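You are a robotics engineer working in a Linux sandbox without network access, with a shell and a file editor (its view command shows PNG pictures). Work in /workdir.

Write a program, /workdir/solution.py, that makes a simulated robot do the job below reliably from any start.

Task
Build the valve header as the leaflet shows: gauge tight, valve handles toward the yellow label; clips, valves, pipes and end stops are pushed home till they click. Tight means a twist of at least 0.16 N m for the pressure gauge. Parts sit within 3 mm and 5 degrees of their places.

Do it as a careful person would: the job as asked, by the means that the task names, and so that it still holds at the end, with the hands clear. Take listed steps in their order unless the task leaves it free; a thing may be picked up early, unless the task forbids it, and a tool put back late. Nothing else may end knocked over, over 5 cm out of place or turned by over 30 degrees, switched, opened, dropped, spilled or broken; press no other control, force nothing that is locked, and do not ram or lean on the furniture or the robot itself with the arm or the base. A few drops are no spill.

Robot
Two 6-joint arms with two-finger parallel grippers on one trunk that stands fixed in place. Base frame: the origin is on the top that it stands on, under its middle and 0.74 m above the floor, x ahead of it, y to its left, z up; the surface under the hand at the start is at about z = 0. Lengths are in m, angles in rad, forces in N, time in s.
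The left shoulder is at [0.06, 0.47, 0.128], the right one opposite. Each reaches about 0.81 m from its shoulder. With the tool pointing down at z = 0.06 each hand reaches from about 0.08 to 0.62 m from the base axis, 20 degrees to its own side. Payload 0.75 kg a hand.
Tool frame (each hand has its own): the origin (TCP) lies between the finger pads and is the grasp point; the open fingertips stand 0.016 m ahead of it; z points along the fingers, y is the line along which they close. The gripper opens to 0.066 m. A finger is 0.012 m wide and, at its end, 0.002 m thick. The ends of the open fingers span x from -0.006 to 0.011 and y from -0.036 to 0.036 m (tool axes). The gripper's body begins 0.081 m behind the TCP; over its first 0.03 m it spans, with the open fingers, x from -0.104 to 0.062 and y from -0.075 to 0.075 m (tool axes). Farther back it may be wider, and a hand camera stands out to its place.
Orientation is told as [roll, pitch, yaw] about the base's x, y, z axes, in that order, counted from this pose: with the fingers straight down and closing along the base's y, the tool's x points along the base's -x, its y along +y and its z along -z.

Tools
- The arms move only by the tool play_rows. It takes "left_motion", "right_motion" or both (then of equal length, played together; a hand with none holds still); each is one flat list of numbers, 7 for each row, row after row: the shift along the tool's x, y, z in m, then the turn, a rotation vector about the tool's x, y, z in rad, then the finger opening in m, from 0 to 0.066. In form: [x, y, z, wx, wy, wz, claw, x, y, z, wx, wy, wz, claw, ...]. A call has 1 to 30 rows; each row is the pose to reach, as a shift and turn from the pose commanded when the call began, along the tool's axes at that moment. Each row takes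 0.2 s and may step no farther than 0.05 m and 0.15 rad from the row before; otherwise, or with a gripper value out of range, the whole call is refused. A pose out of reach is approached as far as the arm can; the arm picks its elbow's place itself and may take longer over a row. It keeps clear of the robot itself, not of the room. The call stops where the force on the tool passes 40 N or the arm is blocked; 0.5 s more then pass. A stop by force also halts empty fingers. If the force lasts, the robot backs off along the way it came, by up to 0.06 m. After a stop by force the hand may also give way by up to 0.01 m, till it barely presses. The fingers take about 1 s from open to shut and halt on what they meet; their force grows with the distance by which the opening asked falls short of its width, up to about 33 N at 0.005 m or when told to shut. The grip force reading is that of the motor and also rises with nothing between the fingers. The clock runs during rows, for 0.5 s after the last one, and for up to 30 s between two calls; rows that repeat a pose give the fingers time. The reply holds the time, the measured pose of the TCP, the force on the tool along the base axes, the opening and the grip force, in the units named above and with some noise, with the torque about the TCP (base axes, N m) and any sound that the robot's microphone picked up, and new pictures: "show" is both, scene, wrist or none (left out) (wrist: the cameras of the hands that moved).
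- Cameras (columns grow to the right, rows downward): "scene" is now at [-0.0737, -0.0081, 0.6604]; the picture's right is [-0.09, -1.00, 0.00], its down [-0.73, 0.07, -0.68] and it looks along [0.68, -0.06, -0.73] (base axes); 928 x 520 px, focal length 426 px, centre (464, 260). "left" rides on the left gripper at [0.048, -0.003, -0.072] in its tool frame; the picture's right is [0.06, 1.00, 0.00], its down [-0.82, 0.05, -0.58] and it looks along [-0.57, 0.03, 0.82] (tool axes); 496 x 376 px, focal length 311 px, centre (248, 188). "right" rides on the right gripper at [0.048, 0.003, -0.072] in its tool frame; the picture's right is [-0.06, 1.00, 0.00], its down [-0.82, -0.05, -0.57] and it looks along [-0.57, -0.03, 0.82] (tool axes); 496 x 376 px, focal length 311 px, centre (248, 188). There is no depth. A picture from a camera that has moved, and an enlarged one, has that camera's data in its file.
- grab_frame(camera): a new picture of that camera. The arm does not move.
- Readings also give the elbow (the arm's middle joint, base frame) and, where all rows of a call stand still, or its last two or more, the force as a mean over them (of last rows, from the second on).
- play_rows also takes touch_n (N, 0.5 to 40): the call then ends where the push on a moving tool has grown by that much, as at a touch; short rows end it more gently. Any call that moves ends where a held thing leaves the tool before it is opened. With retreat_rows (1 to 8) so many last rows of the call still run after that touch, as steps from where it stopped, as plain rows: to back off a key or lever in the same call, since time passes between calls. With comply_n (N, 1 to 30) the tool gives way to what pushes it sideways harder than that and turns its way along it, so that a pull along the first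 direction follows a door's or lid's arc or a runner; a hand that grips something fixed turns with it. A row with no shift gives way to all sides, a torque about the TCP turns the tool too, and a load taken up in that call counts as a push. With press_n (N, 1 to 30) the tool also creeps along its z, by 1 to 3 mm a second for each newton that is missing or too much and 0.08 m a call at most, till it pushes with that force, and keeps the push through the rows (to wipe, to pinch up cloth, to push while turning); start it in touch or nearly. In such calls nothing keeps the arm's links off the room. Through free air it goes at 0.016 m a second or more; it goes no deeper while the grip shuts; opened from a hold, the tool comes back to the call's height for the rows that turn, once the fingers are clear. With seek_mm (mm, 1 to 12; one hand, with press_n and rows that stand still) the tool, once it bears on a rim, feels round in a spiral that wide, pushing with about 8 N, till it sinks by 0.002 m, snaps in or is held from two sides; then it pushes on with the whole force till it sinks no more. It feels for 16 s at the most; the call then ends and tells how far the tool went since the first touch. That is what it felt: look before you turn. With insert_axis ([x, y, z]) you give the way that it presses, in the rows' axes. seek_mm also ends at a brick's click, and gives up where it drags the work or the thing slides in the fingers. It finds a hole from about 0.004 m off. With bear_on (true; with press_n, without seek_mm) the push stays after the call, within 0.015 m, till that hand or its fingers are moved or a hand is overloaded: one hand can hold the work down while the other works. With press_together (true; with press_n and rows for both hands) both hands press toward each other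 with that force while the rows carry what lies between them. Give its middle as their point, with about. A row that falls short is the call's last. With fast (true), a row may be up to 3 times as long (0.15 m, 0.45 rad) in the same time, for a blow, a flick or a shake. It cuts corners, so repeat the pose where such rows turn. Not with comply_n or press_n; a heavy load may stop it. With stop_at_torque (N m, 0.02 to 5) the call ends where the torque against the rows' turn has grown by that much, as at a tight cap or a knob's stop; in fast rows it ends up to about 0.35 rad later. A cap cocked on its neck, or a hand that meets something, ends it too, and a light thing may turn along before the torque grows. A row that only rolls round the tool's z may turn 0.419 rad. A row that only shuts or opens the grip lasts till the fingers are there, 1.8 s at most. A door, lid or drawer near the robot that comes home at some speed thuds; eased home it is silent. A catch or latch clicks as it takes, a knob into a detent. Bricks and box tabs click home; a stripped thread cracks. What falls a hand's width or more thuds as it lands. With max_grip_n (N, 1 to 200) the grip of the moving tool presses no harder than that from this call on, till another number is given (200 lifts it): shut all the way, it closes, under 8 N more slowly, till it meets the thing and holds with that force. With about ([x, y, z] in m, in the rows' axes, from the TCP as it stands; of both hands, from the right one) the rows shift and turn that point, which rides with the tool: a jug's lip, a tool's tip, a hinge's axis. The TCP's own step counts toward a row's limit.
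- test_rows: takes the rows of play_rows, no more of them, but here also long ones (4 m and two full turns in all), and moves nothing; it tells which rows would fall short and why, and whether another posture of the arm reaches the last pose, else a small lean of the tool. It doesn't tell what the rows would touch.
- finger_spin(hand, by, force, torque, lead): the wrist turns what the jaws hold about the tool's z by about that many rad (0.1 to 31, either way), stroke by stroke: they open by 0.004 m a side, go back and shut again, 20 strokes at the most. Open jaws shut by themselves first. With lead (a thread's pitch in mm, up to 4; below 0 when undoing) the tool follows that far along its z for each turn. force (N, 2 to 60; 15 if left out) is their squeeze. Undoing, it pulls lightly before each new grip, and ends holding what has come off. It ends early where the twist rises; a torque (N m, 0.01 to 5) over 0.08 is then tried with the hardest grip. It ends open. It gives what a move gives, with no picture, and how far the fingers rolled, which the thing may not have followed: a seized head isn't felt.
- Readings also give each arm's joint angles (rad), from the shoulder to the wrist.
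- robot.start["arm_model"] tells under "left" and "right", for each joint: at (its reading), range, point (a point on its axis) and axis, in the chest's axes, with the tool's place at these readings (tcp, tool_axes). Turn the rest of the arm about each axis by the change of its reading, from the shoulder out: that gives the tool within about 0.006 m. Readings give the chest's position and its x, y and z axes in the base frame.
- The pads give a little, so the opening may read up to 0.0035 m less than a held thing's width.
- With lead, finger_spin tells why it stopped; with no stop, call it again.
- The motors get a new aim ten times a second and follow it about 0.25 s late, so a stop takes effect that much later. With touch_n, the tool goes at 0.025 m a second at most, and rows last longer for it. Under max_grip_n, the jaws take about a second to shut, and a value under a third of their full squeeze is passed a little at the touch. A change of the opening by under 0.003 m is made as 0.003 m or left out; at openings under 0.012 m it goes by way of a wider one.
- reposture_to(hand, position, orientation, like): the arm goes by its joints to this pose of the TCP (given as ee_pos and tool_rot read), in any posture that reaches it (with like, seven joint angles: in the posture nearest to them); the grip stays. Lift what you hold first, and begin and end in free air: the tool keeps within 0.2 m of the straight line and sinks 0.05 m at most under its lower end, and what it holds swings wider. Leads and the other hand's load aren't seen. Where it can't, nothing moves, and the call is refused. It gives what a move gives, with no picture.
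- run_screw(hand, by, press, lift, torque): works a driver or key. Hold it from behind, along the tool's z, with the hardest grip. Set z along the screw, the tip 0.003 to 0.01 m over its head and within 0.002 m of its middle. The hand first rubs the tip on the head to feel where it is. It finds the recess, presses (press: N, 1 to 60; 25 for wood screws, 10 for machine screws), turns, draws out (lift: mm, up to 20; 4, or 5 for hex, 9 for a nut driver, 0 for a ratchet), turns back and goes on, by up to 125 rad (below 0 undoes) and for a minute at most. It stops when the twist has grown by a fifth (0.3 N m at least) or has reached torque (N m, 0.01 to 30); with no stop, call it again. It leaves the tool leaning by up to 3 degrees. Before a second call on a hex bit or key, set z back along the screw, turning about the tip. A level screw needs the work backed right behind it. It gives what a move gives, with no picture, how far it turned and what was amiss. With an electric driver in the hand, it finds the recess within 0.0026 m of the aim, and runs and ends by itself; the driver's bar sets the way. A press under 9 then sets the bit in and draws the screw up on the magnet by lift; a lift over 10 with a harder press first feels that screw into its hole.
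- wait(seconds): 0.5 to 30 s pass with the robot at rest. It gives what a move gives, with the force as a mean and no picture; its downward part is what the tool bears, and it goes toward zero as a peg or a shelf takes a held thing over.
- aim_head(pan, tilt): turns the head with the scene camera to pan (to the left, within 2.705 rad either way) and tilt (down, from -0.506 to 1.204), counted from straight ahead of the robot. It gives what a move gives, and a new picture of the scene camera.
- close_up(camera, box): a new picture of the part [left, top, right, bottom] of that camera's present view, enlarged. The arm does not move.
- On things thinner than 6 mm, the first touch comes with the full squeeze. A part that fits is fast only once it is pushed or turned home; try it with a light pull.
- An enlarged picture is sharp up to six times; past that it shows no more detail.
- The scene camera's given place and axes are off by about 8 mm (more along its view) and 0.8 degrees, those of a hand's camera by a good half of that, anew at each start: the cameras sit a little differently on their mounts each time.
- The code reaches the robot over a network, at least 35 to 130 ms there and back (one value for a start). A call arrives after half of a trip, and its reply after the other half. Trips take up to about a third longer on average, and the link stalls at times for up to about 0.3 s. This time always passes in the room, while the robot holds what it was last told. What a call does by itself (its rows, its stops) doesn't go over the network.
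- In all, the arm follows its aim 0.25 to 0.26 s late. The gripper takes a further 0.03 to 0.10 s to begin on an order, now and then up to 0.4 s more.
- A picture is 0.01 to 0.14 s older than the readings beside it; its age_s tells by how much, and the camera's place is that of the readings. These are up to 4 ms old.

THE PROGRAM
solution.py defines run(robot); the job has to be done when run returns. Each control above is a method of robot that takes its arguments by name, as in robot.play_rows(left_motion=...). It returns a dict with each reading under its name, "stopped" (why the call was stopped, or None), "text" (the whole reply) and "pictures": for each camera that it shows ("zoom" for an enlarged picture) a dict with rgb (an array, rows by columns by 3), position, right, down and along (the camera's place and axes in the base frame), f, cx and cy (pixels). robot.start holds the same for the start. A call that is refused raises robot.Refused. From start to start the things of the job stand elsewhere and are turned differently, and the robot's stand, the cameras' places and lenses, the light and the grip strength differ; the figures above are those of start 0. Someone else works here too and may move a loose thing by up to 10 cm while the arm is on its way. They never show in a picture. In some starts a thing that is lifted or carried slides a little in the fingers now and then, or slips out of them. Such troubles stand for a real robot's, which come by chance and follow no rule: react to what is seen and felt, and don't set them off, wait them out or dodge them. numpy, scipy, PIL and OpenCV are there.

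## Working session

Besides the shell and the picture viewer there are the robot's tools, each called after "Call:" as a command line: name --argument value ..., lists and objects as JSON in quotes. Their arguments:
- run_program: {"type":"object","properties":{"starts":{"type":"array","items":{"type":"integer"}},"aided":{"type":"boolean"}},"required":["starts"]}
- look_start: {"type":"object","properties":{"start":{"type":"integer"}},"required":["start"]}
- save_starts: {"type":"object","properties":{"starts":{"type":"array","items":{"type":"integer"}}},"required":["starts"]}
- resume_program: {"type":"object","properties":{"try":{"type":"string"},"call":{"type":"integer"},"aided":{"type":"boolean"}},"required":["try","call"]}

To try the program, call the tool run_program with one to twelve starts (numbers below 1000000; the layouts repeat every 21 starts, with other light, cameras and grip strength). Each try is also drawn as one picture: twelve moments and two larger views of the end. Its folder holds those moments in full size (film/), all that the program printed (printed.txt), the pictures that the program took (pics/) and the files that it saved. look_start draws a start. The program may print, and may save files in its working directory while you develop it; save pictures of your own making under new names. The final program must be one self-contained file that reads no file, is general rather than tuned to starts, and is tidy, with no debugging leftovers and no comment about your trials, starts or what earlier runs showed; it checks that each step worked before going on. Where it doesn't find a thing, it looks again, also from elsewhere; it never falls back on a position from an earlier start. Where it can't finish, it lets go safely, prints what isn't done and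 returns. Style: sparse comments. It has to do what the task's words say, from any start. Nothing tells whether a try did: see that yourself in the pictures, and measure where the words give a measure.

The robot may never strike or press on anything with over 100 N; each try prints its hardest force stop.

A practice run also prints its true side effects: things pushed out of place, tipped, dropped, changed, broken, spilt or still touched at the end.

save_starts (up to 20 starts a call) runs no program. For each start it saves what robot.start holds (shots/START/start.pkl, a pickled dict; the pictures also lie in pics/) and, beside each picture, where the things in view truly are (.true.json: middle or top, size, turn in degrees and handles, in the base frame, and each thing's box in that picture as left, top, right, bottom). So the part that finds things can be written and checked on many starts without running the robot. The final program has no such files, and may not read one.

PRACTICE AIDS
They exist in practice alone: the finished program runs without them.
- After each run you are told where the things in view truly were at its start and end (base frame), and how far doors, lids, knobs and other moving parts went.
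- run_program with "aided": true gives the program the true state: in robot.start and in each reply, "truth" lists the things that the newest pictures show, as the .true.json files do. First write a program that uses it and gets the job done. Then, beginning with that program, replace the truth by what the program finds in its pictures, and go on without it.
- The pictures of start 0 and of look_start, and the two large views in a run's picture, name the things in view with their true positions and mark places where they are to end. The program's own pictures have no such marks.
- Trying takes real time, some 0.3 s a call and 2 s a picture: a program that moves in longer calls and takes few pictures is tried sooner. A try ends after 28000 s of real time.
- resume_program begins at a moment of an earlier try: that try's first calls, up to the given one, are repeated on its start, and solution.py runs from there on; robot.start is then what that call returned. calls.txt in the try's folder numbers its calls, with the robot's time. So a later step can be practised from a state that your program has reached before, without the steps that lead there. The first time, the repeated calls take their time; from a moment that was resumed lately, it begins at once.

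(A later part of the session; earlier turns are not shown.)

Call:
run_program --starts '[506,509,511,513,515,517,518,519]'

```text
start 506: the program ran to its end; ended at 1142 s after 639 calls; force stops 0; side effects: none; picture: runs/076_start506/film.png
truly, at the start (base frame, m): brass header middle [0.575, 0.041, 0.039], turned 90.0 degrees; saddle clip middle [0.496, -0.232, 0.024], turned 131.0 degrees; saddle clip middle [0.64, 0.295, 0.016], turned 89.0 degrees; pressure gauge middle [0.354, 0.359, 0.025], turned 148.0 degrees; red push-fit valve middle [0.527, -0.185, 0.045], turned 90.0 degrees; white push-fit valve middle [0.472, -0.169, 0.024], turned 178.0 degrees; blue push-fit valve middle [0.386, -0.212, 0.024], turned -52.0 degrees; red pipe length middle [0.52, 0.285, 0.057], turned 90.0 degrees; white pipe length middle [0.445, 0.285, 0.057], turned 90.0 degrees; blue pipe length middle [0.37, 0.285, 0.057], turned 90.0 degrees; red end stop middle [0.672, -0.035, 0.011], turned -67.0 degrees; white end stop middle [0.479, 0.416, 0.011], turned -64.0 degrees; blue end stop middle [0.391, -0.297, 0.025], turned 128.0 degrees; leaflet middle [0.186, 0.146, 0.133], turned 88.0 degrees; header mount middle [0.425, 0.05, 0.042], turned 90.0 degrees; valve header board middle [0.485, 0.05, 0.016], turned 90.0 degrees
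truly, at the end (base frame, m): brass header middle [0.425, 0.041, 0.066], turned 90.0 degrees; saddle clip middle [0.424, -0.074, 0.068], turned 90.0 degrees; saddle clip middle [0.426, 0.176, 0.068], turned 90.0 degrees; pressure gauge middle [0.425, 0.136, 0.107], turned 89.0 degrees; red push-fit valve middle [0.431, -0.028, 0.105], turned 90.0 degrees; white push-fit valve middle [0.431, 0.027, 0.105], turned 90.0 degrees; blue push-fit valve middle [0.432, 0.082, 0.105], turned 90.0 degrees; red pipe length middle [0.424, -0.028, 0.16], turned 120.0 degrees; white pipe length middle [0.424, 0.027, 0.16], turned 153.0 degrees; blue pipe length middle [0.424, 0.081, 0.161], turned -166.0 degrees; red end stop middle [0.424, -0.028, 0.198], turned -125.0 degrees; white end stop middle [0.424, 0.027, 0.198], turned -30.0 degrees; blue end stop middle [0.424, 0.081, 0.198], turned -144.0 degrees; scrap tray middle [0.3, 0.495, 0.013], turned 90.0 degrees
The valve header is built.

start 509: the program ran to its end; ended at 1204 s after 678 calls; force stops 0; side effects: none; picture: runs/076_start509/film.png
truly, at the start (base frame, m): brass header middle [0.575, 0.041, 0.039], turned 90.0 degrees; saddle clip middle [0.502, -0.154, 0.024], turned -70.0 degrees; saddle clip middle [0.595, 0.316, 0.024], turned 104.0 degrees; pressure gauge middle [0.628, 0.165, 0.025], turned -95.0 degrees; red push-fit valve middle [0.528, -0.098, 0.024], turned -52.0 degrees; white push-fit valve middle [0.522, -0.226, 0.024], turned -173.0 degrees; blue push-fit valve middle [0.332, -0.124, 0.023], turned -179.0 degrees; red pipe length middle [0.52, 0.285, 0.057], turned 90.0 degrees; white pipe length middle [0.445, 0.285, 0.057], turned 90.0 degrees; blue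 pipe length middle [0.37, 0.285, 0.057], turned 90.0 degrees; red end stop middle [0.39, -0.35, 0.011], turned 122.0 degrees; white end stop middle [0.491, 0.331, 0.025], turned 103.0 degrees; blue end stop middle [0.641, -0.268, 0.025], turned 21.0 degrees; leaflet middle [0.203, 0.12, 0.133], turned 90.0 degrees; header mount middle [0.425, 0.05, 0.042], turned 90.0 degrees; valve header board middle [0.485, 0.05, 0.016], turned 90.0 degrees
truly, at the end (base frame, m): brass header middle [0.424, 0.043, 0.066], turned 90.0 degrees; saddle clip middle [0.424, -0.074, 0.068], turned -90.0 degrees; saddle clip middle [0.424, 0.176, 0.068], turned 90.0 degrees; pressure gauge middle [0.424, 0.138, 0.107], turned 90.0 degrees; red push-fit valve middle [0.43, -0.026, 0.105], turned 90.0 degrees; white push-fit valve middle [0.431, 0.029, 0.105], turned 91.0 degrees; blue push-fit valve middle [0.431, 0.083, 0.105], turned 91.0 degrees; red pipe length middle [0.423, -0.027, 0.16], turned 120.0 degrees; white pipe length middle [0.424, 0.029, 0.16], turned 149.0 degrees; blue pipe length middle [0.424, 0.083, 0.16], turned 171.0 degrees; red end stop middle [0.423, -0.027, 0.198], turned 20.0 degrees; white end stop middle [0.424, 0.028, 0.198], turned 0.0 degrees; blue end stop middle [0.424, 0.083, 0.198], turned -10.0 degrees; scrap tray middle [0.3, 0.495, 0.013], turned 90.0 degrees
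blue stop: the blue stop does not lie as thought
blue stop: the blue stop does not lie as thought
The valve header is built.

start 511: the program ran to its end; ended at 1301 s after 748 calls; force stops 0; side effects: none; picture: runs/076_start511/film.png
truly, at the start (base frame, m): brass header middle [0.575, 0.041, 0.039], turned 90.0 degrees; saddle clip middle [0.631, 0.023, 0.024], turned -148.0 degrees; saddle clip middle [0.542, 0.342, 0.024], turned -68.0 degrees; pressure gauge middle [0.6, 0.36, 0.049], turned 90.0 degrees; red push-fit valve middle [0.522, -0.081, 0.024], turned 134.0 degrees; white push-fit valve middle [0.462, -0.255, 0.024], turned -157.0 degrees; blue push-fit valve middle [0.329, -0.136, 0.024], turned -170.0 degrees; red pipe length middle [0.52, 0.285, 0.057], turned 90.0 degrees; white pipe length middle [0.445, 0.285, 0.057], turned 90.0 degrees; blue pipe length middle [0.37, 0.285, 0.057], turned 90.0 degrees; red end stop middle [0.368, -0.379, 0.012], turned 167.0 degrees; white end stop middle [0.47, 0.389, 0.025], turned -104.0 degrees; blue end stop middle [0.344, -0.357, 0.011], turned -168.0 degrees; leaflet middle [0.19, 0.029, 0.133], turned 89.0 degrees; header mount middle [0.425, 0.05, 0.042], turned 90.0 degrees; valve header board middle [0.485, 0.05, 0.016], turned 90.0 degrees
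truly, at the end (base frame, m): brass header middle [0.426, 0.041, 0.066], turned 90.0 degrees; saddle clip middle [0.425, -0.076, 0.068], turned -91.0 degrees; saddle clip middle [0.426, 0.174, 0.068], turned -90.0 degrees; pressure gauge middle [0.426, 0.136, 0.107], turned 89.0 degrees; red push-fit valve middle [0.432, -0.028, 0.105], turned 90.0 degrees; white push-fit valve middle [0.433, 0.027, 0.105], turned 90.0 degrees; blue push-fit valve middle [0.433, 0.082, 0.105], turned 90.0 degrees; red pipe length middle [0.425, -0.028, 0.16], turned 135.0 degrees; white pipe length middle [0.426, 0.027, 0.16], turned 150.0 degrees; blue pipe length middle [0.426, 0.082, 0.16], turned -165.0 degrees; red end stop middle [0.425, -0.028, 0.198], turned 149.0 degrees; white end stop middle [0.426, 0.027, 0.198], turned -44.0 degrees; blue end stop middle [0.426, 0.081, 0.198], turned -48.0 degrees; scrap tray middle [0.3, 0.495, 0.013], turned 90.0 degrees
The valve header is built.

start 513: the program ran to its end; ended at 1187 s after 676 calls; force stops 0; side effects: none; picture: runs/076_start513/film.png
truly, at the start (base frame, m): brass header middle [0.575, 0.041, 0.039], turned 90.0 degrees; saddle clip middle [0.629, -0.025, 0.024], turned 75.0 degrees; saddle clip middle [0.52, 0.179, 0.024], turned -150.0 degrees; pressure gauge middle [0.57, 0.3, 0.025], turned 107.0 degrees; red push-fit valve middle [0.621, -0.248, 0.024], turned -136.0 degrees; white push-fit valve middle [0.466, -0.235, 0.024], turned -63.0 degrees; blue push-fit valve middle [0.364, -0.211, 0.024], turned 75.0 degrees; red pipe length middle [0.52, 0.285, 0.057], turned 90.0 degrees; white pipe length middle [0.445, 0.285, 0.057], turned 90.0 degrees; blue pipe length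 middle [0.37, 0.285, 0.057], turned 90.0 degrees; red end stop middle [0.677, -0.085, 0.011], turned 165.0 degrees; white end stop middle [0.497, 0.422, 0.011], turned -18.0 degrees; blue end stop middle [0.487, -0.314, 0.011], turned -172.0 degrees; leaflet middle [0.175, 0.009, 0.133], turned 89.0 degrees; header mount middle [0.425, 0.05, 0.042], turned 90.0 degrees; valve header board middle [0.485, 0.05, 0.016], turned 90.0 degrees
truly, at the end (base frame, m): brass header middle [0.425, 0.04, 0.066], turned 90.0 degrees; saddle clip middle [0.425, -0.076, 0.068], turned 90.0 degrees; saddle clip middle [0.426, 0.174, 0.068], turned -90.0 degrees; pressure gauge middle [0.426, 0.135, 0.107], turned 90.0 degrees; red push-fit valve middle [0.432, -0.029, 0.105], turned 90.0 degrees; white push-fit valve middle [0.432, 0.026, 0.105], turned 90.0 degrees; blue push-fit valve middle [0.433, 0.081, 0.105], turned 91.0 degrees; red pipe length middle [0.425, -0.029, 0.16], turned 121.0 degrees; white pipe length middle [0.426, 0.026, 0.16], turned 150.0 degrees; blue pipe length middle [0.426, 0.08, 0.16], turned -177.0 degrees; red end stop middle [0.425, -0.029, 0.198], turned 164.0 degrees; white end stop middle [0.426, 0.025, 0.198], turned -19.0 degrees; blue end stop middle [0.426, 0.08, 0.198], turned 173.0 degrees; scrap tray middle [0.3, 0.495, 0.013], turned 90.0 degrees
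white valve: it slipped out of the fingers
The valve header is built.

start 515: the program ran to its end; ended at 1266 s after 701 calls; force stops 0; side effects: none; picture: runs/076_start515/film.png
truly, at the start (base frame, m): brass header middle [0.575, 0.041, 0.039], turned 90.0 degrees; saddle clip middle [0.628, -0.052, 0.024], turned -66.0 degrees; saddle clip middle [0.621, 0.339, 0.024], turned -77.0 degrees; pressure gauge middle [0.538, 0.333, 0.025], turned 28.0 degrees; red push-fit valve middle [0.602, -0.174, 0.024], turned 118.0 degrees; white push-fit valve middle [0.48, -0.161, 0.024], turned 126.0 degrees; blue push-fit valve middle [0.328, -0.076, 0.024], turned -155.0 degrees; red pipe length middle [0.52, 0.285, 0.057], turned 90.0 degrees; white pipe length middle [0.445, 0.285, 0.057], turned 90.0 degrees; blue pipe length middle [0.37, 0.285, 0.057], turned 90.0 degrees; red end stop middle [0.611, -0.265, 0.025], turned 134.0 degrees; white end stop middle [0.512, 0.412, 0.011], turned -117.0 degrees; blue end stop middle [0.301, -0.275, 0.011], turned 138.0 degrees; leaflet middle [0.172, 0.04, 0.133], turned 90.0 degrees; header mount middle [0.425, 0.05, 0.042], turned 90.0 degrees; valve header board middle [0.485, 0.05, 0.016], turned 90.0 degrees
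truly, at the end (base frame, m): brass header middle [0.424, 0.041, 0.066], turned 90.0 degrees; saddle clip middle [0.425, -0.074, 0.068], turned 91.0 degrees; saddle clip middle [0.423, 0.176, 0.068], turned -90.0 degrees; pressure gauge middle [0.423, 0.136, 0.107], turned 90.0 degrees; red push-fit valve middle [0.431, -0.028, 0.105], turned 91.0 degrees; white push-fit valve middle [0.431, 0.027, 0.105], turned 90.0 degrees; blue push-fit valve middle [0.431, 0.082, 0.105], turned 90.0 degrees; red pipe length middle [0.424, -0.028, 0.16], turned 120.0 degrees; white pipe length middle [0.424, 0.027, 0.16], turned 150.0 degrees; blue pipe length middle [0.424, 0.083, 0.16], turned -165.0 degrees; red end stop middle [0.424, -0.028, 0.198], turned 179.0 degrees; white end stop middle [0.424, 0.027, 0.198], turned -102.0 degrees; blue end stop middle [0.424, 0.083, 0.198], turned -149.0 degrees; scrap tray middle [0.3, 0.495, 0.013], turned 90.0 degrees
The valve header is built.

start 517: the program ran to its end; ended at 1525 s after 868 calls; force stops 2, the hardest at 41 N; side effects: none; picture: runs/076_start517/film.png
truly, at the start (base frame, m): brass header middle [0.623, -0.007, 0.039], turned 86.0 degrees; saddle clip middle [0.509, -0.241, 0.024], turned -21.0 degrees; saddle clip middle [0.558, 0.342, 0.024], turned 118.0 degrees; pressure gauge middle [0.353, 0.351, 0.025], turned 5.0 degrees; red push-fit valve middle [0.594, -0.251, 0.024], turned 122.0 degrees; white push-fit valve middle [0.505, -0.085, 0.024], turned 160.0 degrees; blue push-fit valve middle [0.34, -0.172, 0.024], turned -92.0 degrees; red pipe length middle [0.52, 0.285, 0.057], turned 90.0 degrees; white pipe length middle [0.445, 0.285, 0.057], turned 90.0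 degrees; blue pipe length middle [0.37, 0.285, 0.057], turned 90.0 degrees; red end stop middle [0.347, -0.352, 0.011], turned -77.0 degrees; white end stop middle [0.418, 0.421, 0.011], turned -54.0 degrees; blue end stop middle [0.442, -0.267, 0.025], turned 30.0 degrees; leaflet middle [0.16, -0.007, 0.133], turned 91.0 degrees; header mount middle [0.425, 0.05, 0.042], turned 90.0 degrees; valve header board middle [0.485, 0.05, 0.016], turned 90.0 degrees
truly, at the end (base frame, m): brass header middle [0.424, 0.04, 0.066], turned 90.0 degrees; saddle clip middle [0.424, -0.075, 0.068], turned 90.0 degrees; saddle clip middle [0.424, 0.175, 0.068], turned 90.0 degrees; pressure gauge middle [0.424, 0.135, 0.107], turned 89.0 degrees; red push-fit valve middle [0.43, -0.029, 0.105], turned 92.0 degrees; white push-fit valve middle [0.431, 0.026, 0.105], turned 90.0 degrees; blue push-fit valve middle [0.43, 0.081, 0.105], turned 90.0 degrees; red pipe length middle [0.423, -0.029, 0.16], turned 120.0 degrees; white pipe length middle [0.424, 0.026, 0.16], turned 150.0 degrees; blue pipe length middle [0.423, 0.08, 0.16], turned -166.0 degrees; red end stop middle [0.423, -0.029, 0.198], turned -17.0 degrees; white end stop middle [0.424, 0.026, 0.198], turned -65.0 degrees; blue end stop middle [0.423, 0.08, 0.198], turned 118.0 degrees; scrap tray middle [0.3, 0.495, 0.013], turned 90.0 degrees
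white valve: stopped in row 11 (right hand): the held thing left the tool; the commanded pose is now the measured one
white valve: the white valve is not to be seen
white valve: the white valve is not to be seen
white valve: it is not fast
white valve: it is not fast
white valve: the white valve is not to be seen
The valve header is built.

start 518: the program ran to its end; ended at 1275 s after 755 calls; force stops 0; side effects: none; picture: runs/076_start518/film.png
truly, at the start (base frame, m): brass header middle [0.575, 0.041, 0.039], turned 90.0 degrees; saddle clip middle [0.538, -0.205, 0.024], turned -61.0 degrees; saddle clip middle [0.636, 0.033, 0.016], turned -89.0 degrees; pressure gauge middle [0.562, 0.341, 0.025], turned -59.0 degrees; red push-fit valve middle [0.517, -0.154, 0.024], turned -103.0 degrees; white push-fit valve middle [0.449, -0.242, 0.024], turned 135.0 degrees; blue push-fit valve middle [0.395, -0.174, 0.024], turned -168.0 degrees; red pipe length middle [0.52, 0.285, 0.057], turned 90.0 degrees; white pipe length middle [0.445, 0.285, 0.057], turned 90.0 degrees; blue pipe length middle [0.37, 0.285, 0.057], turned 90.0 degrees; red end stop middle [0.552, -0.281, 0.025], turned -88.0 degrees; white end stop middle [0.474, 0.377, 0.025], turned 122.0 degrees; blue end stop middle [0.489, -0.336, 0.011], turned -59.0 degrees; header mount middle [0.425, 0.05, 0.042], turned 90.0 degrees; leaflet middle [0.179, 0.019, 0.133], turned 84.0 degrees; valve header board middle [0.485, 0.05, 0.016], turned 90.0 degrees
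truly, at the end (base frame, m): brass header middle [0.425, 0.042, 0.066], turned 90.0 degrees; saddle clip middle [0.425, -0.074, 0.068], turned -89.0 degrees; saddle clip middle [0.425, 0.176, 0.068], turned 90.0 degrees; pressure gauge middle [0.425, 0.137, 0.107], turned 89.0 degrees; red push-fit valve middle [0.432, -0.027, 0.105], turned 91.0 degrees; white push-fit valve middle [0.432, 0.028, 0.105], turned 90.0 degrees; blue push-fit valve middle [0.432, 0.083, 0.105], turned 91.0 degrees; red pipe length middle [0.425, -0.027, 0.16], turned 135.0 degrees; white pipe length middle [0.425, 0.028, 0.16], turned 165.0 degrees; blue pipe length middle [0.425, 0.083, 0.16], turned -91.0 degrees; red end stop middle [0.425, -0.027, 0.198], turned -44.0 degrees; white end stop middle [0.425, 0.028, 0.198], turned 48.0 degrees; blue end stop middle [0.425, 0.083, 0.198], turned -60.0 degrees; scrap tray middle [0.3, 0.495, 0.013], turned 90.0 degrees
first clip: the first clip does not lie as thought
red valve: the fingers do not get round the red valve
The valve header is built.

start 519: the program ran to its end; ended at 1130 s after 676 calls; force stops 0; side effects: none; picture: runs/076_start519/film.png
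truly, at the start (base frame, m): brass header middle [0.575, -0.009, 0.039], turned 90.0 degrees; saddle clip middle [0.445, -0.221, 0.024], turned -97.0 degrees; saddle clip middle [0.595, 0.194, 0.024], turned 96.0 degrees; pressure gauge middle [0.579, 0.294, 0.025], turned -105.0 degrees; red push-fit valve middle [0.525, -0.181, 0.024], turned -17.0 degrees; white push-fit valve middle [0.626, -0.148, 0.024], turned -28.0 degrees; blue push-fit valve middle [0.332, -0.239, 0.024], turned 59.0 degrees; red pipe length middle [0.52, 0.235, 0.057], turned 90.0 degrees; white pipe length middle [0.445, 0.235, 0.057], turned 90.0 degrees; blue pipe length middle [0.37, 0.235, 0.057], turned 90.0 degrees; red end stop middle [0.327, -0.366, 0.011], turned -77.0 degrees; white end stop middle [0.488, 0.283, 0.025], turned -12.0 degrees; blue end stop middle [0.685, -0.278, 0.011], turned 71.0 degrees; leaflet middle [0.193, 0.015, 0.133], turned 91.0 degrees; header mount middle [0.425, 0.0, 0.042], turned 90.0 degrees; valve header board middle [0.485, 0.0, 0.016], turned 90.0 degrees
truly, at the end (base frame, m): brass header middle [0.425, -0.007, 0.066], turned 90.0 degrees; saddle clip middle [0.425, -0.124, 0.068], turned -90.0 degrees; saddle clip middle [0.425, 0.126, 0.068], turned 90.0 degrees; pressure gauge middle [0.424, 0.088, 0.107], turned 90.0 degrees; red push-fit valve middle [0.432, -0.076, 0.105], turned 91.0 degrees; white push-fit valve middle [0.432, -0.021, 0.105], turned 91.0 degrees; blue push-fit valve middle [0.431, 0.033, 0.105], turned 92.0 degrees; red pipe length middle [0.425, -0.076, 0.16], turned 120.0 degrees; white pipe length middle [0.425, -0.021, 0.16], turned 130.0 degrees; blue pipe length middle [0.424, 0.033, 0.161], turned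 -173.0 degrees; red end stop middle [0.425, -0.076, 0.198], turned 29.0 degrees; white end stop middle [0.425, -0.021, 0.198], turned 32.0 degrees; blue end stop middle [0.424, 0.032, 0.198], turned 102.0 degrees; scrap tray middle [0.3, 0.445, 0.013], turned 90.0 degrees
The valve header is built.
```

```bash
cd /workdir; md5sum solution.py dev/bak/final1.py; wc solution.py; ls runs | tail -10
```

```text
c3dda1fe0cc19d01e7d2d8fcaec397a7  solution.py
c3dda1fe0cc19d01e7d2d8fcaec397a7  dev/bak/final1.py
  2569  16566 124259 solution.py
075_start402
075_start420
076_start506
076_start509
076_start511
076_start513
076_start515
076_start517
076_start518
076_start519
```

View /workdir/runs/076_start517/film.png

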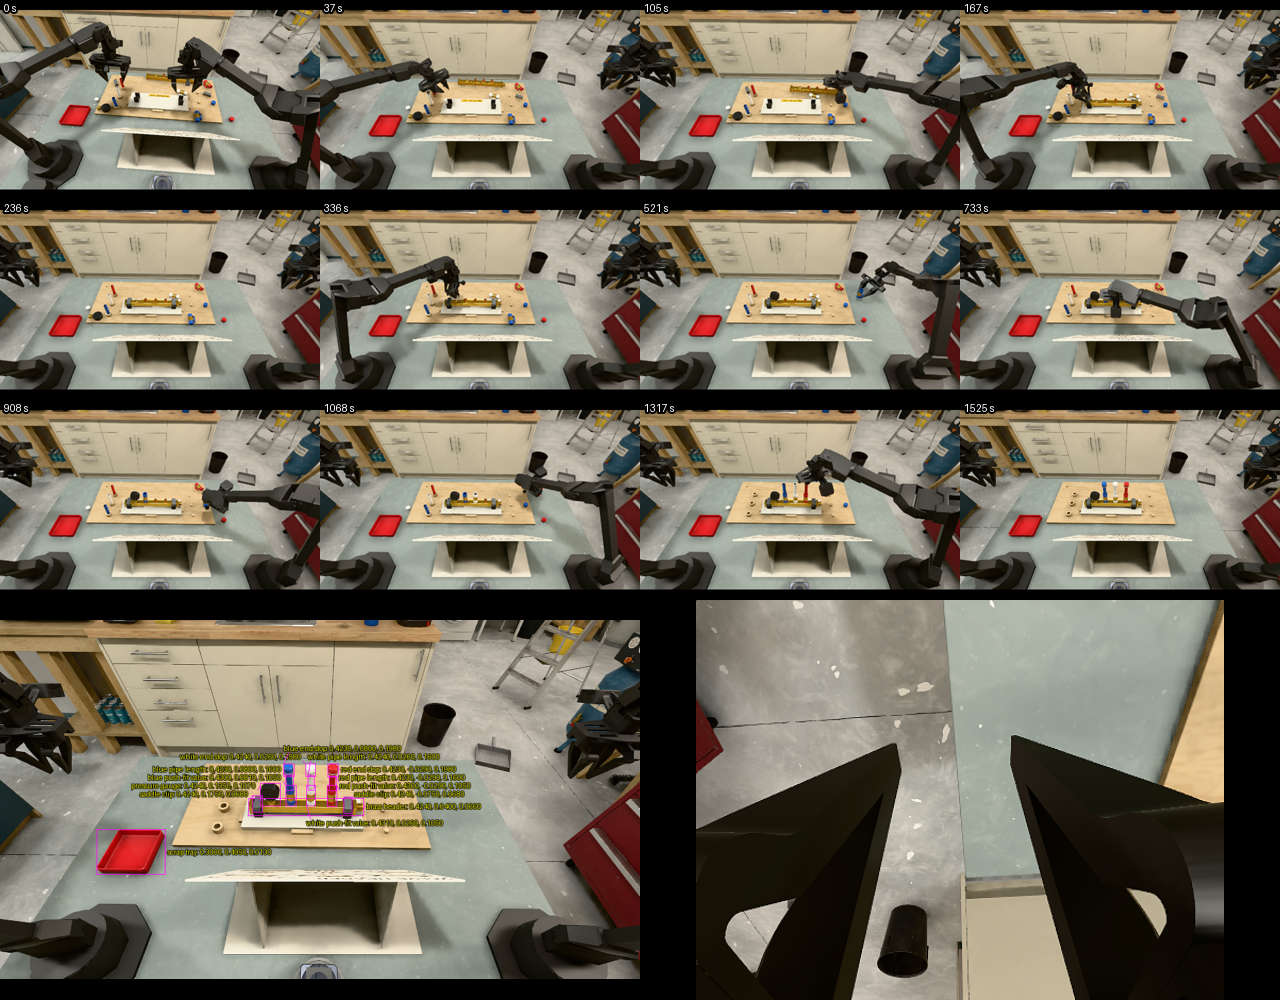

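Call:
run_program --starts '[520,521,522,523,524,525,526,528]'

```text
start 520: the program ran to its end; ended at 1465 s after 834 calls; force stops 0; side effects: none; picture: runs/077_start520/film.png
truly, at the start (base frame, m): brass header middle [0.575, 0.041, 0.039], turned 90.0 degrees; saddle clip middle [0.561, -0.244, 0.024], turned 123.0 degrees; saddle clip middle [0.573, 0.271, 0.024], turned -101.0 degrees; pressure gauge middle [0.599, 0.326, 0.025], turned 47.0 degrees; red push-fit valve middle [0.512, -0.07, 0.024], turned 152.0 degrees; white push-fit valve middle [0.428, -0.222, 0.024], turned -83.0 degrees; blue push-fit valve middle [0.309, -0.02, 0.02], turned 149.0 degrees; red pipe length middle [0.52, 0.285, 0.057], turned 90.0 degrees; white pipe length middle [0.445, 0.285, 0.057], turned 90.0 degrees; blue pipe length middle [0.37, 0.285, 0.057], turned 90.0 degrees; red end stop middle [0.642, -0.13, 0.025], turned -180.0 degrees; white end stop middle [0.468, 0.45, 0.011], turned 112.0 degrees; blue end stop middle [0.338, -0.275, 0.025], turned -53.0 degrees; leaflet middle [0.168, -0.048, 0.133], turned 88.0 degrees; header mount middle [0.425, 0.05, 0.042], turned 90.0 degrees; valve header board middle [0.485, 0.05, 0.016], turned 90.0 degrees
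truly, at the end (base frame, m): brass header middle [0.424, 0.042, 0.066], turned 90.0 degrees; saddle clip middle [0.424, -0.074, 0.068], turned -90.0 degrees; saddle clip middle [0.424, 0.176, 0.068], turned -90.0 degrees; pressure gauge middle [0.424, 0.137, 0.107], turned 88.0 degrees; red push-fit valve middle [0.431, -0.026, 0.105], turned 91.0 degrees; white push-fit valve middle [0.431, 0.029, 0.105], turned 90.0 degrees; blue push-fit valve middle [0.431, 0.083, 0.105], turned 89.0 degrees; red pipe length middle [0.424, -0.026, 0.16], turned 119.0 degrees; white pipe length middle [0.423, 0.029, 0.16], turned 150.0 degrees; blue pipe length middle [0.424, 0.083, 0.16], turned -166.0 degrees; red end stop middle [0.424, -0.026, 0.198], turned -149.0 degrees; white end stop middle [0.423, 0.03, 0.198], turned 156.0 degrees; blue end stop middle [0.424, 0.083, 0.198], turned -143.0 degrees; scrap tray middle [0.3, 0.495, 0.013], turned 90.0 degrees
header: the grip on the header missed
red stop: the red stop does not lie as thought
The valve header is built.

start 521: the program ran to its end; ended at 1154 s after 645 calls; force stops 0; side effects: none; picture: runs/077_start521/film.png
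truly, at the start (base frame, m): brass header middle [0.61, 0.007, 0.039], turned -84.0 degrees; saddle clip middle [0.606, -0.32, 0.024], turned -69.0 degrees; saddle clip middle [0.628, 0.236, 0.024], turned 1.0 degrees; pressure gauge middle [0.533, 0.24, 0.025], turned -169.0 degrees; red push-fit valve middle [0.45, -0.344, 0.024], turned 69.0 degrees; white push-fit valve middle [0.635, -0.26, 0.024], turned 42.0 degrees; blue push-fit valve middle [0.33, -0.219, 0.024], turned 86.0 degrees; red pipe length middle [0.52, 0.185, 0.057], turned 90.0 degrees; white pipe length middle [0.445, 0.185, 0.057], turned 90.0 degrees; blue pipe length middle [0.37, 0.185, 0.057], turned 90.0 degrees; red end stop middle [0.683, -0.218, 0.011], turned 80.0 degrees; white end stop middle [0.417, 0.254, 0.025], turned -84.0 degrees; leaflet middle [0.181, -0.056, 0.133], turned 92.0 degrees; header mount middle [0.425, -0.05, 0.042], turned 90.0 degrees; valve header board middle [0.485, -0.05, 0.016], turned 90.0 degrees; scrap tray middle [0.3, 0.395, 0.013], turned 90.0 degrees
truly, at the end (base frame, m): brass header middle [0.424, -0.057, 0.066], turned 90.0 degrees; saddle clip middle [0.424, -0.174, 0.068], turned -90.0 degrees; saddle clip middle [0.424, 0.076, 0.068], turned -90.0 degrees; pressure gauge middle [0.424, 0.038, 0.107], turned 90.0 degrees; red push-fit valve middle [0.431, -0.126, 0.105], turned 90.0 degrees; white push-fit valve middle [0.431, -0.071, 0.105], turned 90.0 degrees; blue push-fit valve middle [0.431, -0.016, 0.105], turned 90.0 degrees; red pipe length middle [0.424, -0.126, 0.16], turned 150.0 degrees; white pipe length middle [0.424, -0.071, 0.16], turned 135.0 degrees; blue pipe length middle [0.424, -0.016, 0.16], turned 150.0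 degrees; red end stop middle [0.424, -0.126, 0.198], turned 78.0 degrees; white end stop middle [0.424, -0.071, 0.198], turned -68.0 degrees; blue end stop middle [0.424, -0.016, 0.198], turned 102.0 degrees; scrap tray middle [0.3, 0.395, 0.013], turned 90.0 degrees
The valve header is built.

start 522: the program ran to its end; ended at 1145 s after 660 calls; force stops 0; side effects: none; picture: runs/077_start522/film.png
truly, at the start (base frame, m): brass header middle [0.596, 0.012, 0.039], turned 73.0 degrees; saddle clip middle [0.609, -0.209, 0.024], turned 58.0 degrees; saddle clip middle [0.629, 0.241, 0.024], turned 136.0 degrees; pressure gauge middle [0.6, 0.31, 0.049], turned 90.0 degrees; red push-fit valve middle [0.543, -0.291, 0.024], turned -110.0 degrees; white push-fit valve middle [0.456, -0.279, 0.024], turned 65.0 degrees; blue push-fit valve middle [0.311, -0.254, 0.021], turned -139.0 degrees; red pipe length middle [0.52, 0.235, 0.057], turned 90.0 degrees; white pipe length middle [0.445, 0.235, 0.057], turned 90.0 degrees; blue pipe length middle [0.37, 0.235, 0.057], turned 90.0 degrees; red end stop middle [0.664, -0.291, 0.011], turned -161.0 degrees; white end stop middle [0.47, 0.341, 0.025], turned -102.0 degrees; blue end stop middle [0.534, -0.37, 0.011], turned -20.0 degrees; header mount middle [0.425, 0.0, 0.042], turned 90.0 degrees; leaflet middle [0.178, 0.072, 0.133], turned 94.0 degrees; valve header board middle [0.485, 0.0, 0.016], turned 90.0 degrees
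truly, at the end (base frame, m): brass header middle [0.423, -0.007, 0.066], turned 90.0 degrees; saddle clip middle [0.424, -0.124, 0.068], turned 90.0 degrees; saddle clip middle [0.423, 0.126, 0.068], turned 91.0 degrees; pressure gauge middle [0.423, 0.088, 0.107], turned 90.0 degrees; red push-fit valve middle [0.431, -0.076, 0.105], turned 90.0 degrees; white push-fit valve middle [0.43, -0.021, 0.105], turned 89.0 degrees; blue push-fit valve middle [0.43, 0.034, 0.105], turned 90.0 degrees; red pipe length middle [0.423, -0.076, 0.16], turned 121.0 degrees; white pipe length middle [0.423, -0.021, 0.16], turned 135.0 degrees; blue pipe length middle [0.423, 0.033, 0.16], turned 178.0 degrees; red end stop middle [0.423, -0.076, 0.198], turned -117.0 degrees; white end stop middle [0.423, -0.021, 0.198], turned -87.0 degrees; blue end stop middle [0.423, 0.033, 0.198], turned -20.0 degrees; scrap tray middle [0.3, 0.445, 0.013], turned 90.0 degrees
second clip: out of reach
The valve header is built.

start 523: the program ran to its end; ended at 1169 s after 646 calls; force stops 0; side effects: none; picture: runs/077_start523/film.png
truly, at the start (base frame, m): brass header middle [0.578, 0.078, 0.039], turned 115.0 degrees; saddle clip middle [0.629, -0.175, 0.024], turned -150.0 degrees; saddle clip middle [0.53, 0.346, 0.024], turned 85.0 degrees; pressure gauge middle [0.609, 0.339, 0.025], turned -17.0 degrees; red push-fit valve middle [0.566, -0.236, 0.024], turned 39.0 degrees; white push-fit valve middle [0.568, -0.131, 0.024], turned -136.0 degrees; blue push-fit valve middle [0.388, -0.225, 0.024], turned -106.0 degrees; red pipe length middle [0.52, 0.285, 0.057], turned 90.0 degrees; white pipe length middle [0.445, 0.285, 0.057], turned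 90.0 degrees; blue pipe length middle [0.37, 0.285, 0.057], turned 90.0 degrees; red end stop middle [0.403, -0.319, 0.011], turned 165.0 degrees; white end stop middle [0.508, 0.393, 0.025], turned -62.0 degrees; blue end stop middle [0.31, -0.307, 0.012], turned 137.0 degrees; header mount middle [0.425, 0.05, 0.042], turned 90.0 degrees; leaflet middle [0.181, 0.102, 0.133], turned 95.0 degrees; valve header board middle [0.485, 0.05, 0.016], turned 90.0 degrees
truly, at the end (base frame, m): brass header middle [0.424, 0.041, 0.066], turned 90.0 degrees; saddle clip middle [0.425, -0.075, 0.068], turned -90.0 degrees; saddle clip middle [0.424, 0.175, 0.068], turned 90.0 degrees; pressure gauge middle [0.424, 0.136, 0.107], turned 90.0 degrees; red push-fit valve middle [0.431, -0.028, 0.105], turned 90.0 degrees; white push-fit valve middle [0.431, 0.027, 0.105], turned 91.0 degrees; blue push-fit valve middle [0.431, 0.083, 0.105], turned 91.0 degrees; red pipe length middle [0.424, -0.028, 0.16], turned 120.0 degrees; white pipe length middle [0.424, 0.027, 0.16], turned 151.0 degrees; blue pipe length middle [0.425, 0.083, 0.16], turned 90.0 degrees; red end stop middle [0.424, -0.028, 0.198], turned 166.0 degrees; white end stop middle [0.424, 0.027, 0.198], turned -60.0 degrees; blue end stop middle [0.425, 0.083, 0.198], turned 0.0 degrees; scrap tray middle [0.3, 0.495, 0.013], turned 90.0 degrees
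red valve: no free way
The valve header is built.

start 524: the program ran to its end; ended at 1233 s after 694 calls; force stops 0; side effects: none; picture: runs/077_start524/film.png
truly, at the start (base frame, m): brass header middle [0.566, 0.094, 0.039], turned -85.0 degrees; saddle clip middle [0.558, -0.142, 0.024], turned -71.0 degrees; saddle clip middle [0.607, 0.312, 0.024], turned -72.0 degrees; pressure gauge middle [0.537, 0.349, 0.025], turned -168.0 degrees; red push-fit valve middle [0.59, -0.241, 0.024], turned 162.0 degrees; white push-fit valve middle [0.43, -0.237, 0.024], turned 163.0 degrees; blue push-fit valve middle [0.31, -0.113, 0.02], turned 139.0 degrees; red pipe length middle [0.52, 0.285, 0.057], turned 90.0 degrees; white pipe length middle [0.445, 0.285, 0.057], turned 90.0 degrees; blue pipe length middle [0.37, 0.285, 0.057], turned 90.0 degrees; red end stop middle [0.394, -0.327, 0.011], turned 56.0 degrees; white end stop middle [0.423, 0.454, 0.011], turned 65.0 degrees; blue end stop middle [0.529, -0.354, 0.011], turned 103.0 degrees; leaflet middle [0.167, 0.099, 0.133], turned 87.0 degrees; header mount middle [0.425, 0.05, 0.042], turned 90.0 degrees; valve header board middle [0.485, 0.05, 0.016], turned 90.0 degrees
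truly, at the end (base frame, m): brass header middle [0.426, 0.041, 0.066], turned 90.0 degrees; saddle clip middle [0.425, -0.075, 0.068], turned -90.0 degrees; saddle clip middle [0.426, 0.175, 0.068], turned -90.0 degrees; pressure gauge middle [0.426, 0.136, 0.107], turned 88.0 degrees; red push-fit valve middle [0.433, -0.028, 0.105], turned 90.0 degrees; white push-fit valve middle [0.433, 0.028, 0.105], turned 91.0 degrees; blue push-fit valve middle [0.433, 0.083, 0.105], turned 92.0 degrees; red pipe length middle [0.426, -0.028, 0.16], turned 135.0 degrees; white pipe length middle [0.426, 0.027, 0.16], turned 164.0 degrees; blue pipe length middle [0.426, 0.082, 0.16], turned -166.0 degrees; red end stop middle [0.426, -0.028, 0.198], turned -18.0 degrees; white end stop middle [0.426, 0.027, 0.198], turned -176.0 degrees; blue end stop middle [0.426, 0.082, 0.198], turned 30.0 degrees; scrap tray middle [0.3, 0.495, 0.013], turned 90.0 degrees
gauge: the gauge is not to be seen
The valve header is built.

start 525: the program ran to its end; ended at 1335 s after 735 calls; force stops 0; side effects: none; picture: runs/077_start525/film.png
truly, at the start (base frame, m): brass header middle [0.575, 0.041, 0.039], turned 90.0 degrees; saddle clip middle [0.558, -0.192, 0.024], turned -107.0 degrees; saddle clip middle [0.611, 0.258, 0.024], turned -19.0 degrees; pressure gauge middle [0.6, 0.36, 0.049], turned 90.0 degrees; red push-fit valve middle [0.599, -0.235, 0.024], turned 164.0 degrees; white push-fit valve middle [0.632, -0.054, 0.024], turned 69.0 degrees; blue push-fit valve middle [0.293, -0.196, 0.01], turned 173.0 degrees; red pipe length middle [0.52, 0.285, 0.057], turned 90.0 degrees; white pipe length middle [0.445, 0.285, 0.057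], turned 90.0 degrees; blue pipe length middle [0.37, 0.285, 0.057], turned 90.0 degrees; red end stop middle [0.478, -0.335, 0.011], turned 102.0 degrees; white end stop middle [0.522, 0.369, 0.025], turned 15.0 degrees; blue end stop middle [0.482, -0.27, 0.025], turned -21.0 degrees; leaflet middle [0.168, -0.022, 0.133], turned 92.0 degrees; header mount middle [0.425, 0.05, 0.042], turned 90.0 degrees; valve header board middle [0.485, 0.05, 0.016], turned 90.0 degrees
truly, at the end (base frame, m): brass header middle [0.424, 0.043, 0.066], turned 90.0 degrees; saddle clip middle [0.424, -0.074, 0.068], turned -89.0 degrees; saddle clip middle [0.424, 0.176, 0.068], turned -90.0 degrees; pressure gauge middle [0.423, 0.138, 0.107], turned 90.0 degrees; red push-fit valve middle [0.431, -0.027, 0.105], turned 91.0 degrees; white push-fit valve middle [0.43, 0.032, 0.105], turned 114.0 degrees; blue push-fit valve middle [0.431, 0.084, 0.105], turned 90.0 degrees; red pipe length middle [0.424, -0.027, 0.16], turned 121.0 degrees; white pipe length middle [0.424, 0.029, 0.161], turned 151.0 degrees; blue pipe length middle [0.424, 0.084, 0.16], turned -166.0 degrees; red end stop middle [0.423, -0.027, 0.198], turned 149.0 degrees; white end stop middle [0.423, 0.029, 0.198], turned 16.0 degrees; blue end stop middle [0.424, 0.084, 0.198], turned 68.0 degrees; scrap tray middle [0.3, 0.495, 0.013], turned 90.0 degrees
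The valve header is built.

start 526: the program ran to its end; ended at 1344 s after 747 calls; force stops 0; side effects: none; picture: runs/077_start526/film.png
truly, at the start (base frame, m): brass header middle [0.598, -0.046, 0.037], turned -62.0 degrees; saddle clip middle [0.577, -0.353, 0.024], turned -30.0 degrees; saddle clip middle [0.592, 0.163, 0.024], turned -121.0 degrees; pressure gauge middle [0.608, 0.233, 0.025], turned -43.0 degrees; red push-fit valve middle [0.545, -0.236, 0.024], turned -165.0 degrees; white push-fit valve middle [0.508, -0.343, 0.024], turned 70.0 degrees; blue push-fit valve middle [0.312, -0.276, 0.021], turned -145.0 degrees; red pipe length middle [0.52, 0.185, 0.057], turned 90.0 degrees; white pipe length middle [0.445, 0.185, 0.057], turned 90.0 degrees; blue pipe length middle [0.37, 0.185, 0.057], turned 90.0 degrees; red end stop middle [0.458, -0.373, 0.025], turned -87.0 degrees; white end stop middle [0.485, 0.283, 0.025], turned 134.0 degrees; blue end stop middle [0.435, -0.433, 0.011], turned 125.0 degrees; leaflet middle [0.199, -0.009, 0.133], turned 92.0 degrees; header mount middle [0.425, -0.05, 0.042], turned 90.0 degrees; valve header board middle [0.485, -0.05, 0.016], turned 90.0 degrees
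truly, at the end (base frame, m): brass header middle [0.424, -0.059, 0.066], turned 90.0 degrees; saddle clip middle [0.425, -0.175, 0.068], turned -90.0 degrees; saddle clip middle [0.424, 0.075, 0.068], turned -90.0 degrees; pressure gauge middle [0.424, 0.036, 0.107], turned 91.0 degrees; red push-fit valve middle [0.431, -0.128, 0.105], turned 90.0 degrees; white push-fit valve middle [0.431, -0.073, 0.105], turned 90.0 degrees; blue push-fit valve middle [0.431, -0.019, 0.105], turned 90.0 degrees; red pipe length middle [0.424, -0.129, 0.16], turned 150.0 degrees; white pipe length middle [0.424, -0.073, 0.161], turned 136.0 degrees; blue pipe length middle [0.424, -0.019, 0.16], turned 150.0 degrees; red end stop middle [0.424, -0.129, 0.198], turned -42.0 degrees; white end stop middle [0.423, -0.072, 0.198], turned 179.0 degrees; blue end stop middle [0.423, -0.019, 0.198], turned 51.0 degrees; scrap tray middle [0.3, 0.395, 0.013], turned 90.0 degrees
The valve header is built.

start 528: the program ran to its end; ended at 1297 s after 722 calls; force stops 0; side effects: none; picture: runs/077_start528/film.png
truly, at the start (base frame, m): brass header middle [0.602, -0.031, 0.039], turned -97.0 degrees; saddle clip middle [0.505, -0.343, 0.024], turned 177.0 degrees; saddle clip middle [0.552, 0.254, 0.024], turned 165.0 degrees; pressure gauge middle [0.58, 0.166, 0.025], turned -101.0 degrees; red push-fit valve middle [0.462, -0.308, 0.024], turned -64.0 degrees; white push-fit valve middle [0.594, -0.325, 0.024], turned 47.0 degrees; blue push-fit valve middle [0.306, -0.13, 0.019], turned 148.0 degrees; red pipe length middle [0.52, 0.185, 0.057], turned 90.0 degrees; white pipe length middle [0.445, 0.185, 0.057], turned 90.0 degrees; blue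 pipe length middle [0.37, 0.185, 0.057], turned 90.0 degrees; red end stop middle [0.395, -0.444, 0.011], turned 89.0 degrees; white end stop middle [0.528, 0.355, 0.011], turned -92.0 degrees; blue end stop middle [0.665, -0.264, 0.012], turned 93.0 degrees; leaflet middle [0.176, -0.058, 0.133], turned 87.0 degrees; header mount middle [0.425, -0.05, 0.042], turned 90.0 degrees; valve header board middle [0.485, -0.05, 0.016], turned 90.0 degrees
truly, at the end (base frame, m): brass header middle [0.424, -0.057, 0.066], turned 90.0 degrees; saddle clip middle [0.424, -0.174, 0.068], turned -90.0 degrees; saddle clip middle [0.424, 0.076, 0.068], turned -90.0 degrees; pressure gauge middle [0.424, 0.038, 0.107], turned 90.0 degrees; red push-fit valve middle [0.431, -0.126, 0.105], turned 90.0 degrees; white push-fit valve middle [0.431, -0.071, 0.105], turned 89.0 degrees; blue push-fit valve middle [0.43, -0.016, 0.105], turned 91.0 degrees; red pipe length middle [0.424, -0.126, 0.16], turned 60.0 degrees; white pipe length middle [0.423, -0.071, 0.16], turned 134.0 degrees; blue pipe length middle [0.423, -0.017, 0.16], turned 149.0 degrees; red end stop middle [0.424, -0.126, 0.198], turned 134.0 degrees; white end stop middle [0.423, -0.071, 0.198], turned -109.0 degrees; blue end stop middle [0.423, -0.017, 0.198], turned 54.0 degrees; scrap tray middle [0.3, 0.395, 0.013], turned 90.0 degrees
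red stop: the red stop is not to be seen
The valve header is built.
```

```bash
cd /workdir; md5sum solution.py; cat runs/077_start525/printed.txt; ls runs/077_start525 runs/077_start525/film; ls runs/077_start525/pics | wc -l; wc -l src/*.py; head -5 runs/077_start525/calls.txt
```

```text
c3dda1fe0cc19d01e7d2d8fcaec397a7  solution.py
The valve header is built.
runs/077_start525:
calls.txt
film
film.png
pics
printed.txt
solution.py

runs/077_start525/film:
00_0s.png
01_39s.png
02_80s.png
03_140s.png
04_202s.png
05_289s.png
06_408s.png
07_594s.png
08_803s.png
09_989s.png
10_1157s.png
11_1335s.png
586
   239 src/a_geom.py
   157 src/b_parts.py
   292 src/c_vision.py
   116 src/d_arm.py
   235 src/e_bench.py
   319 src/f_hand.py
   368 src/g_plan.py
   319 src/h_eyes.py
   524 src/i_job.py
  2569 total
1 1.9 s reposture_to
2 4.0 s reposture_to
3 5.2 s aim_head
4 5.4 s close_up
5 5.6 s close_up
```

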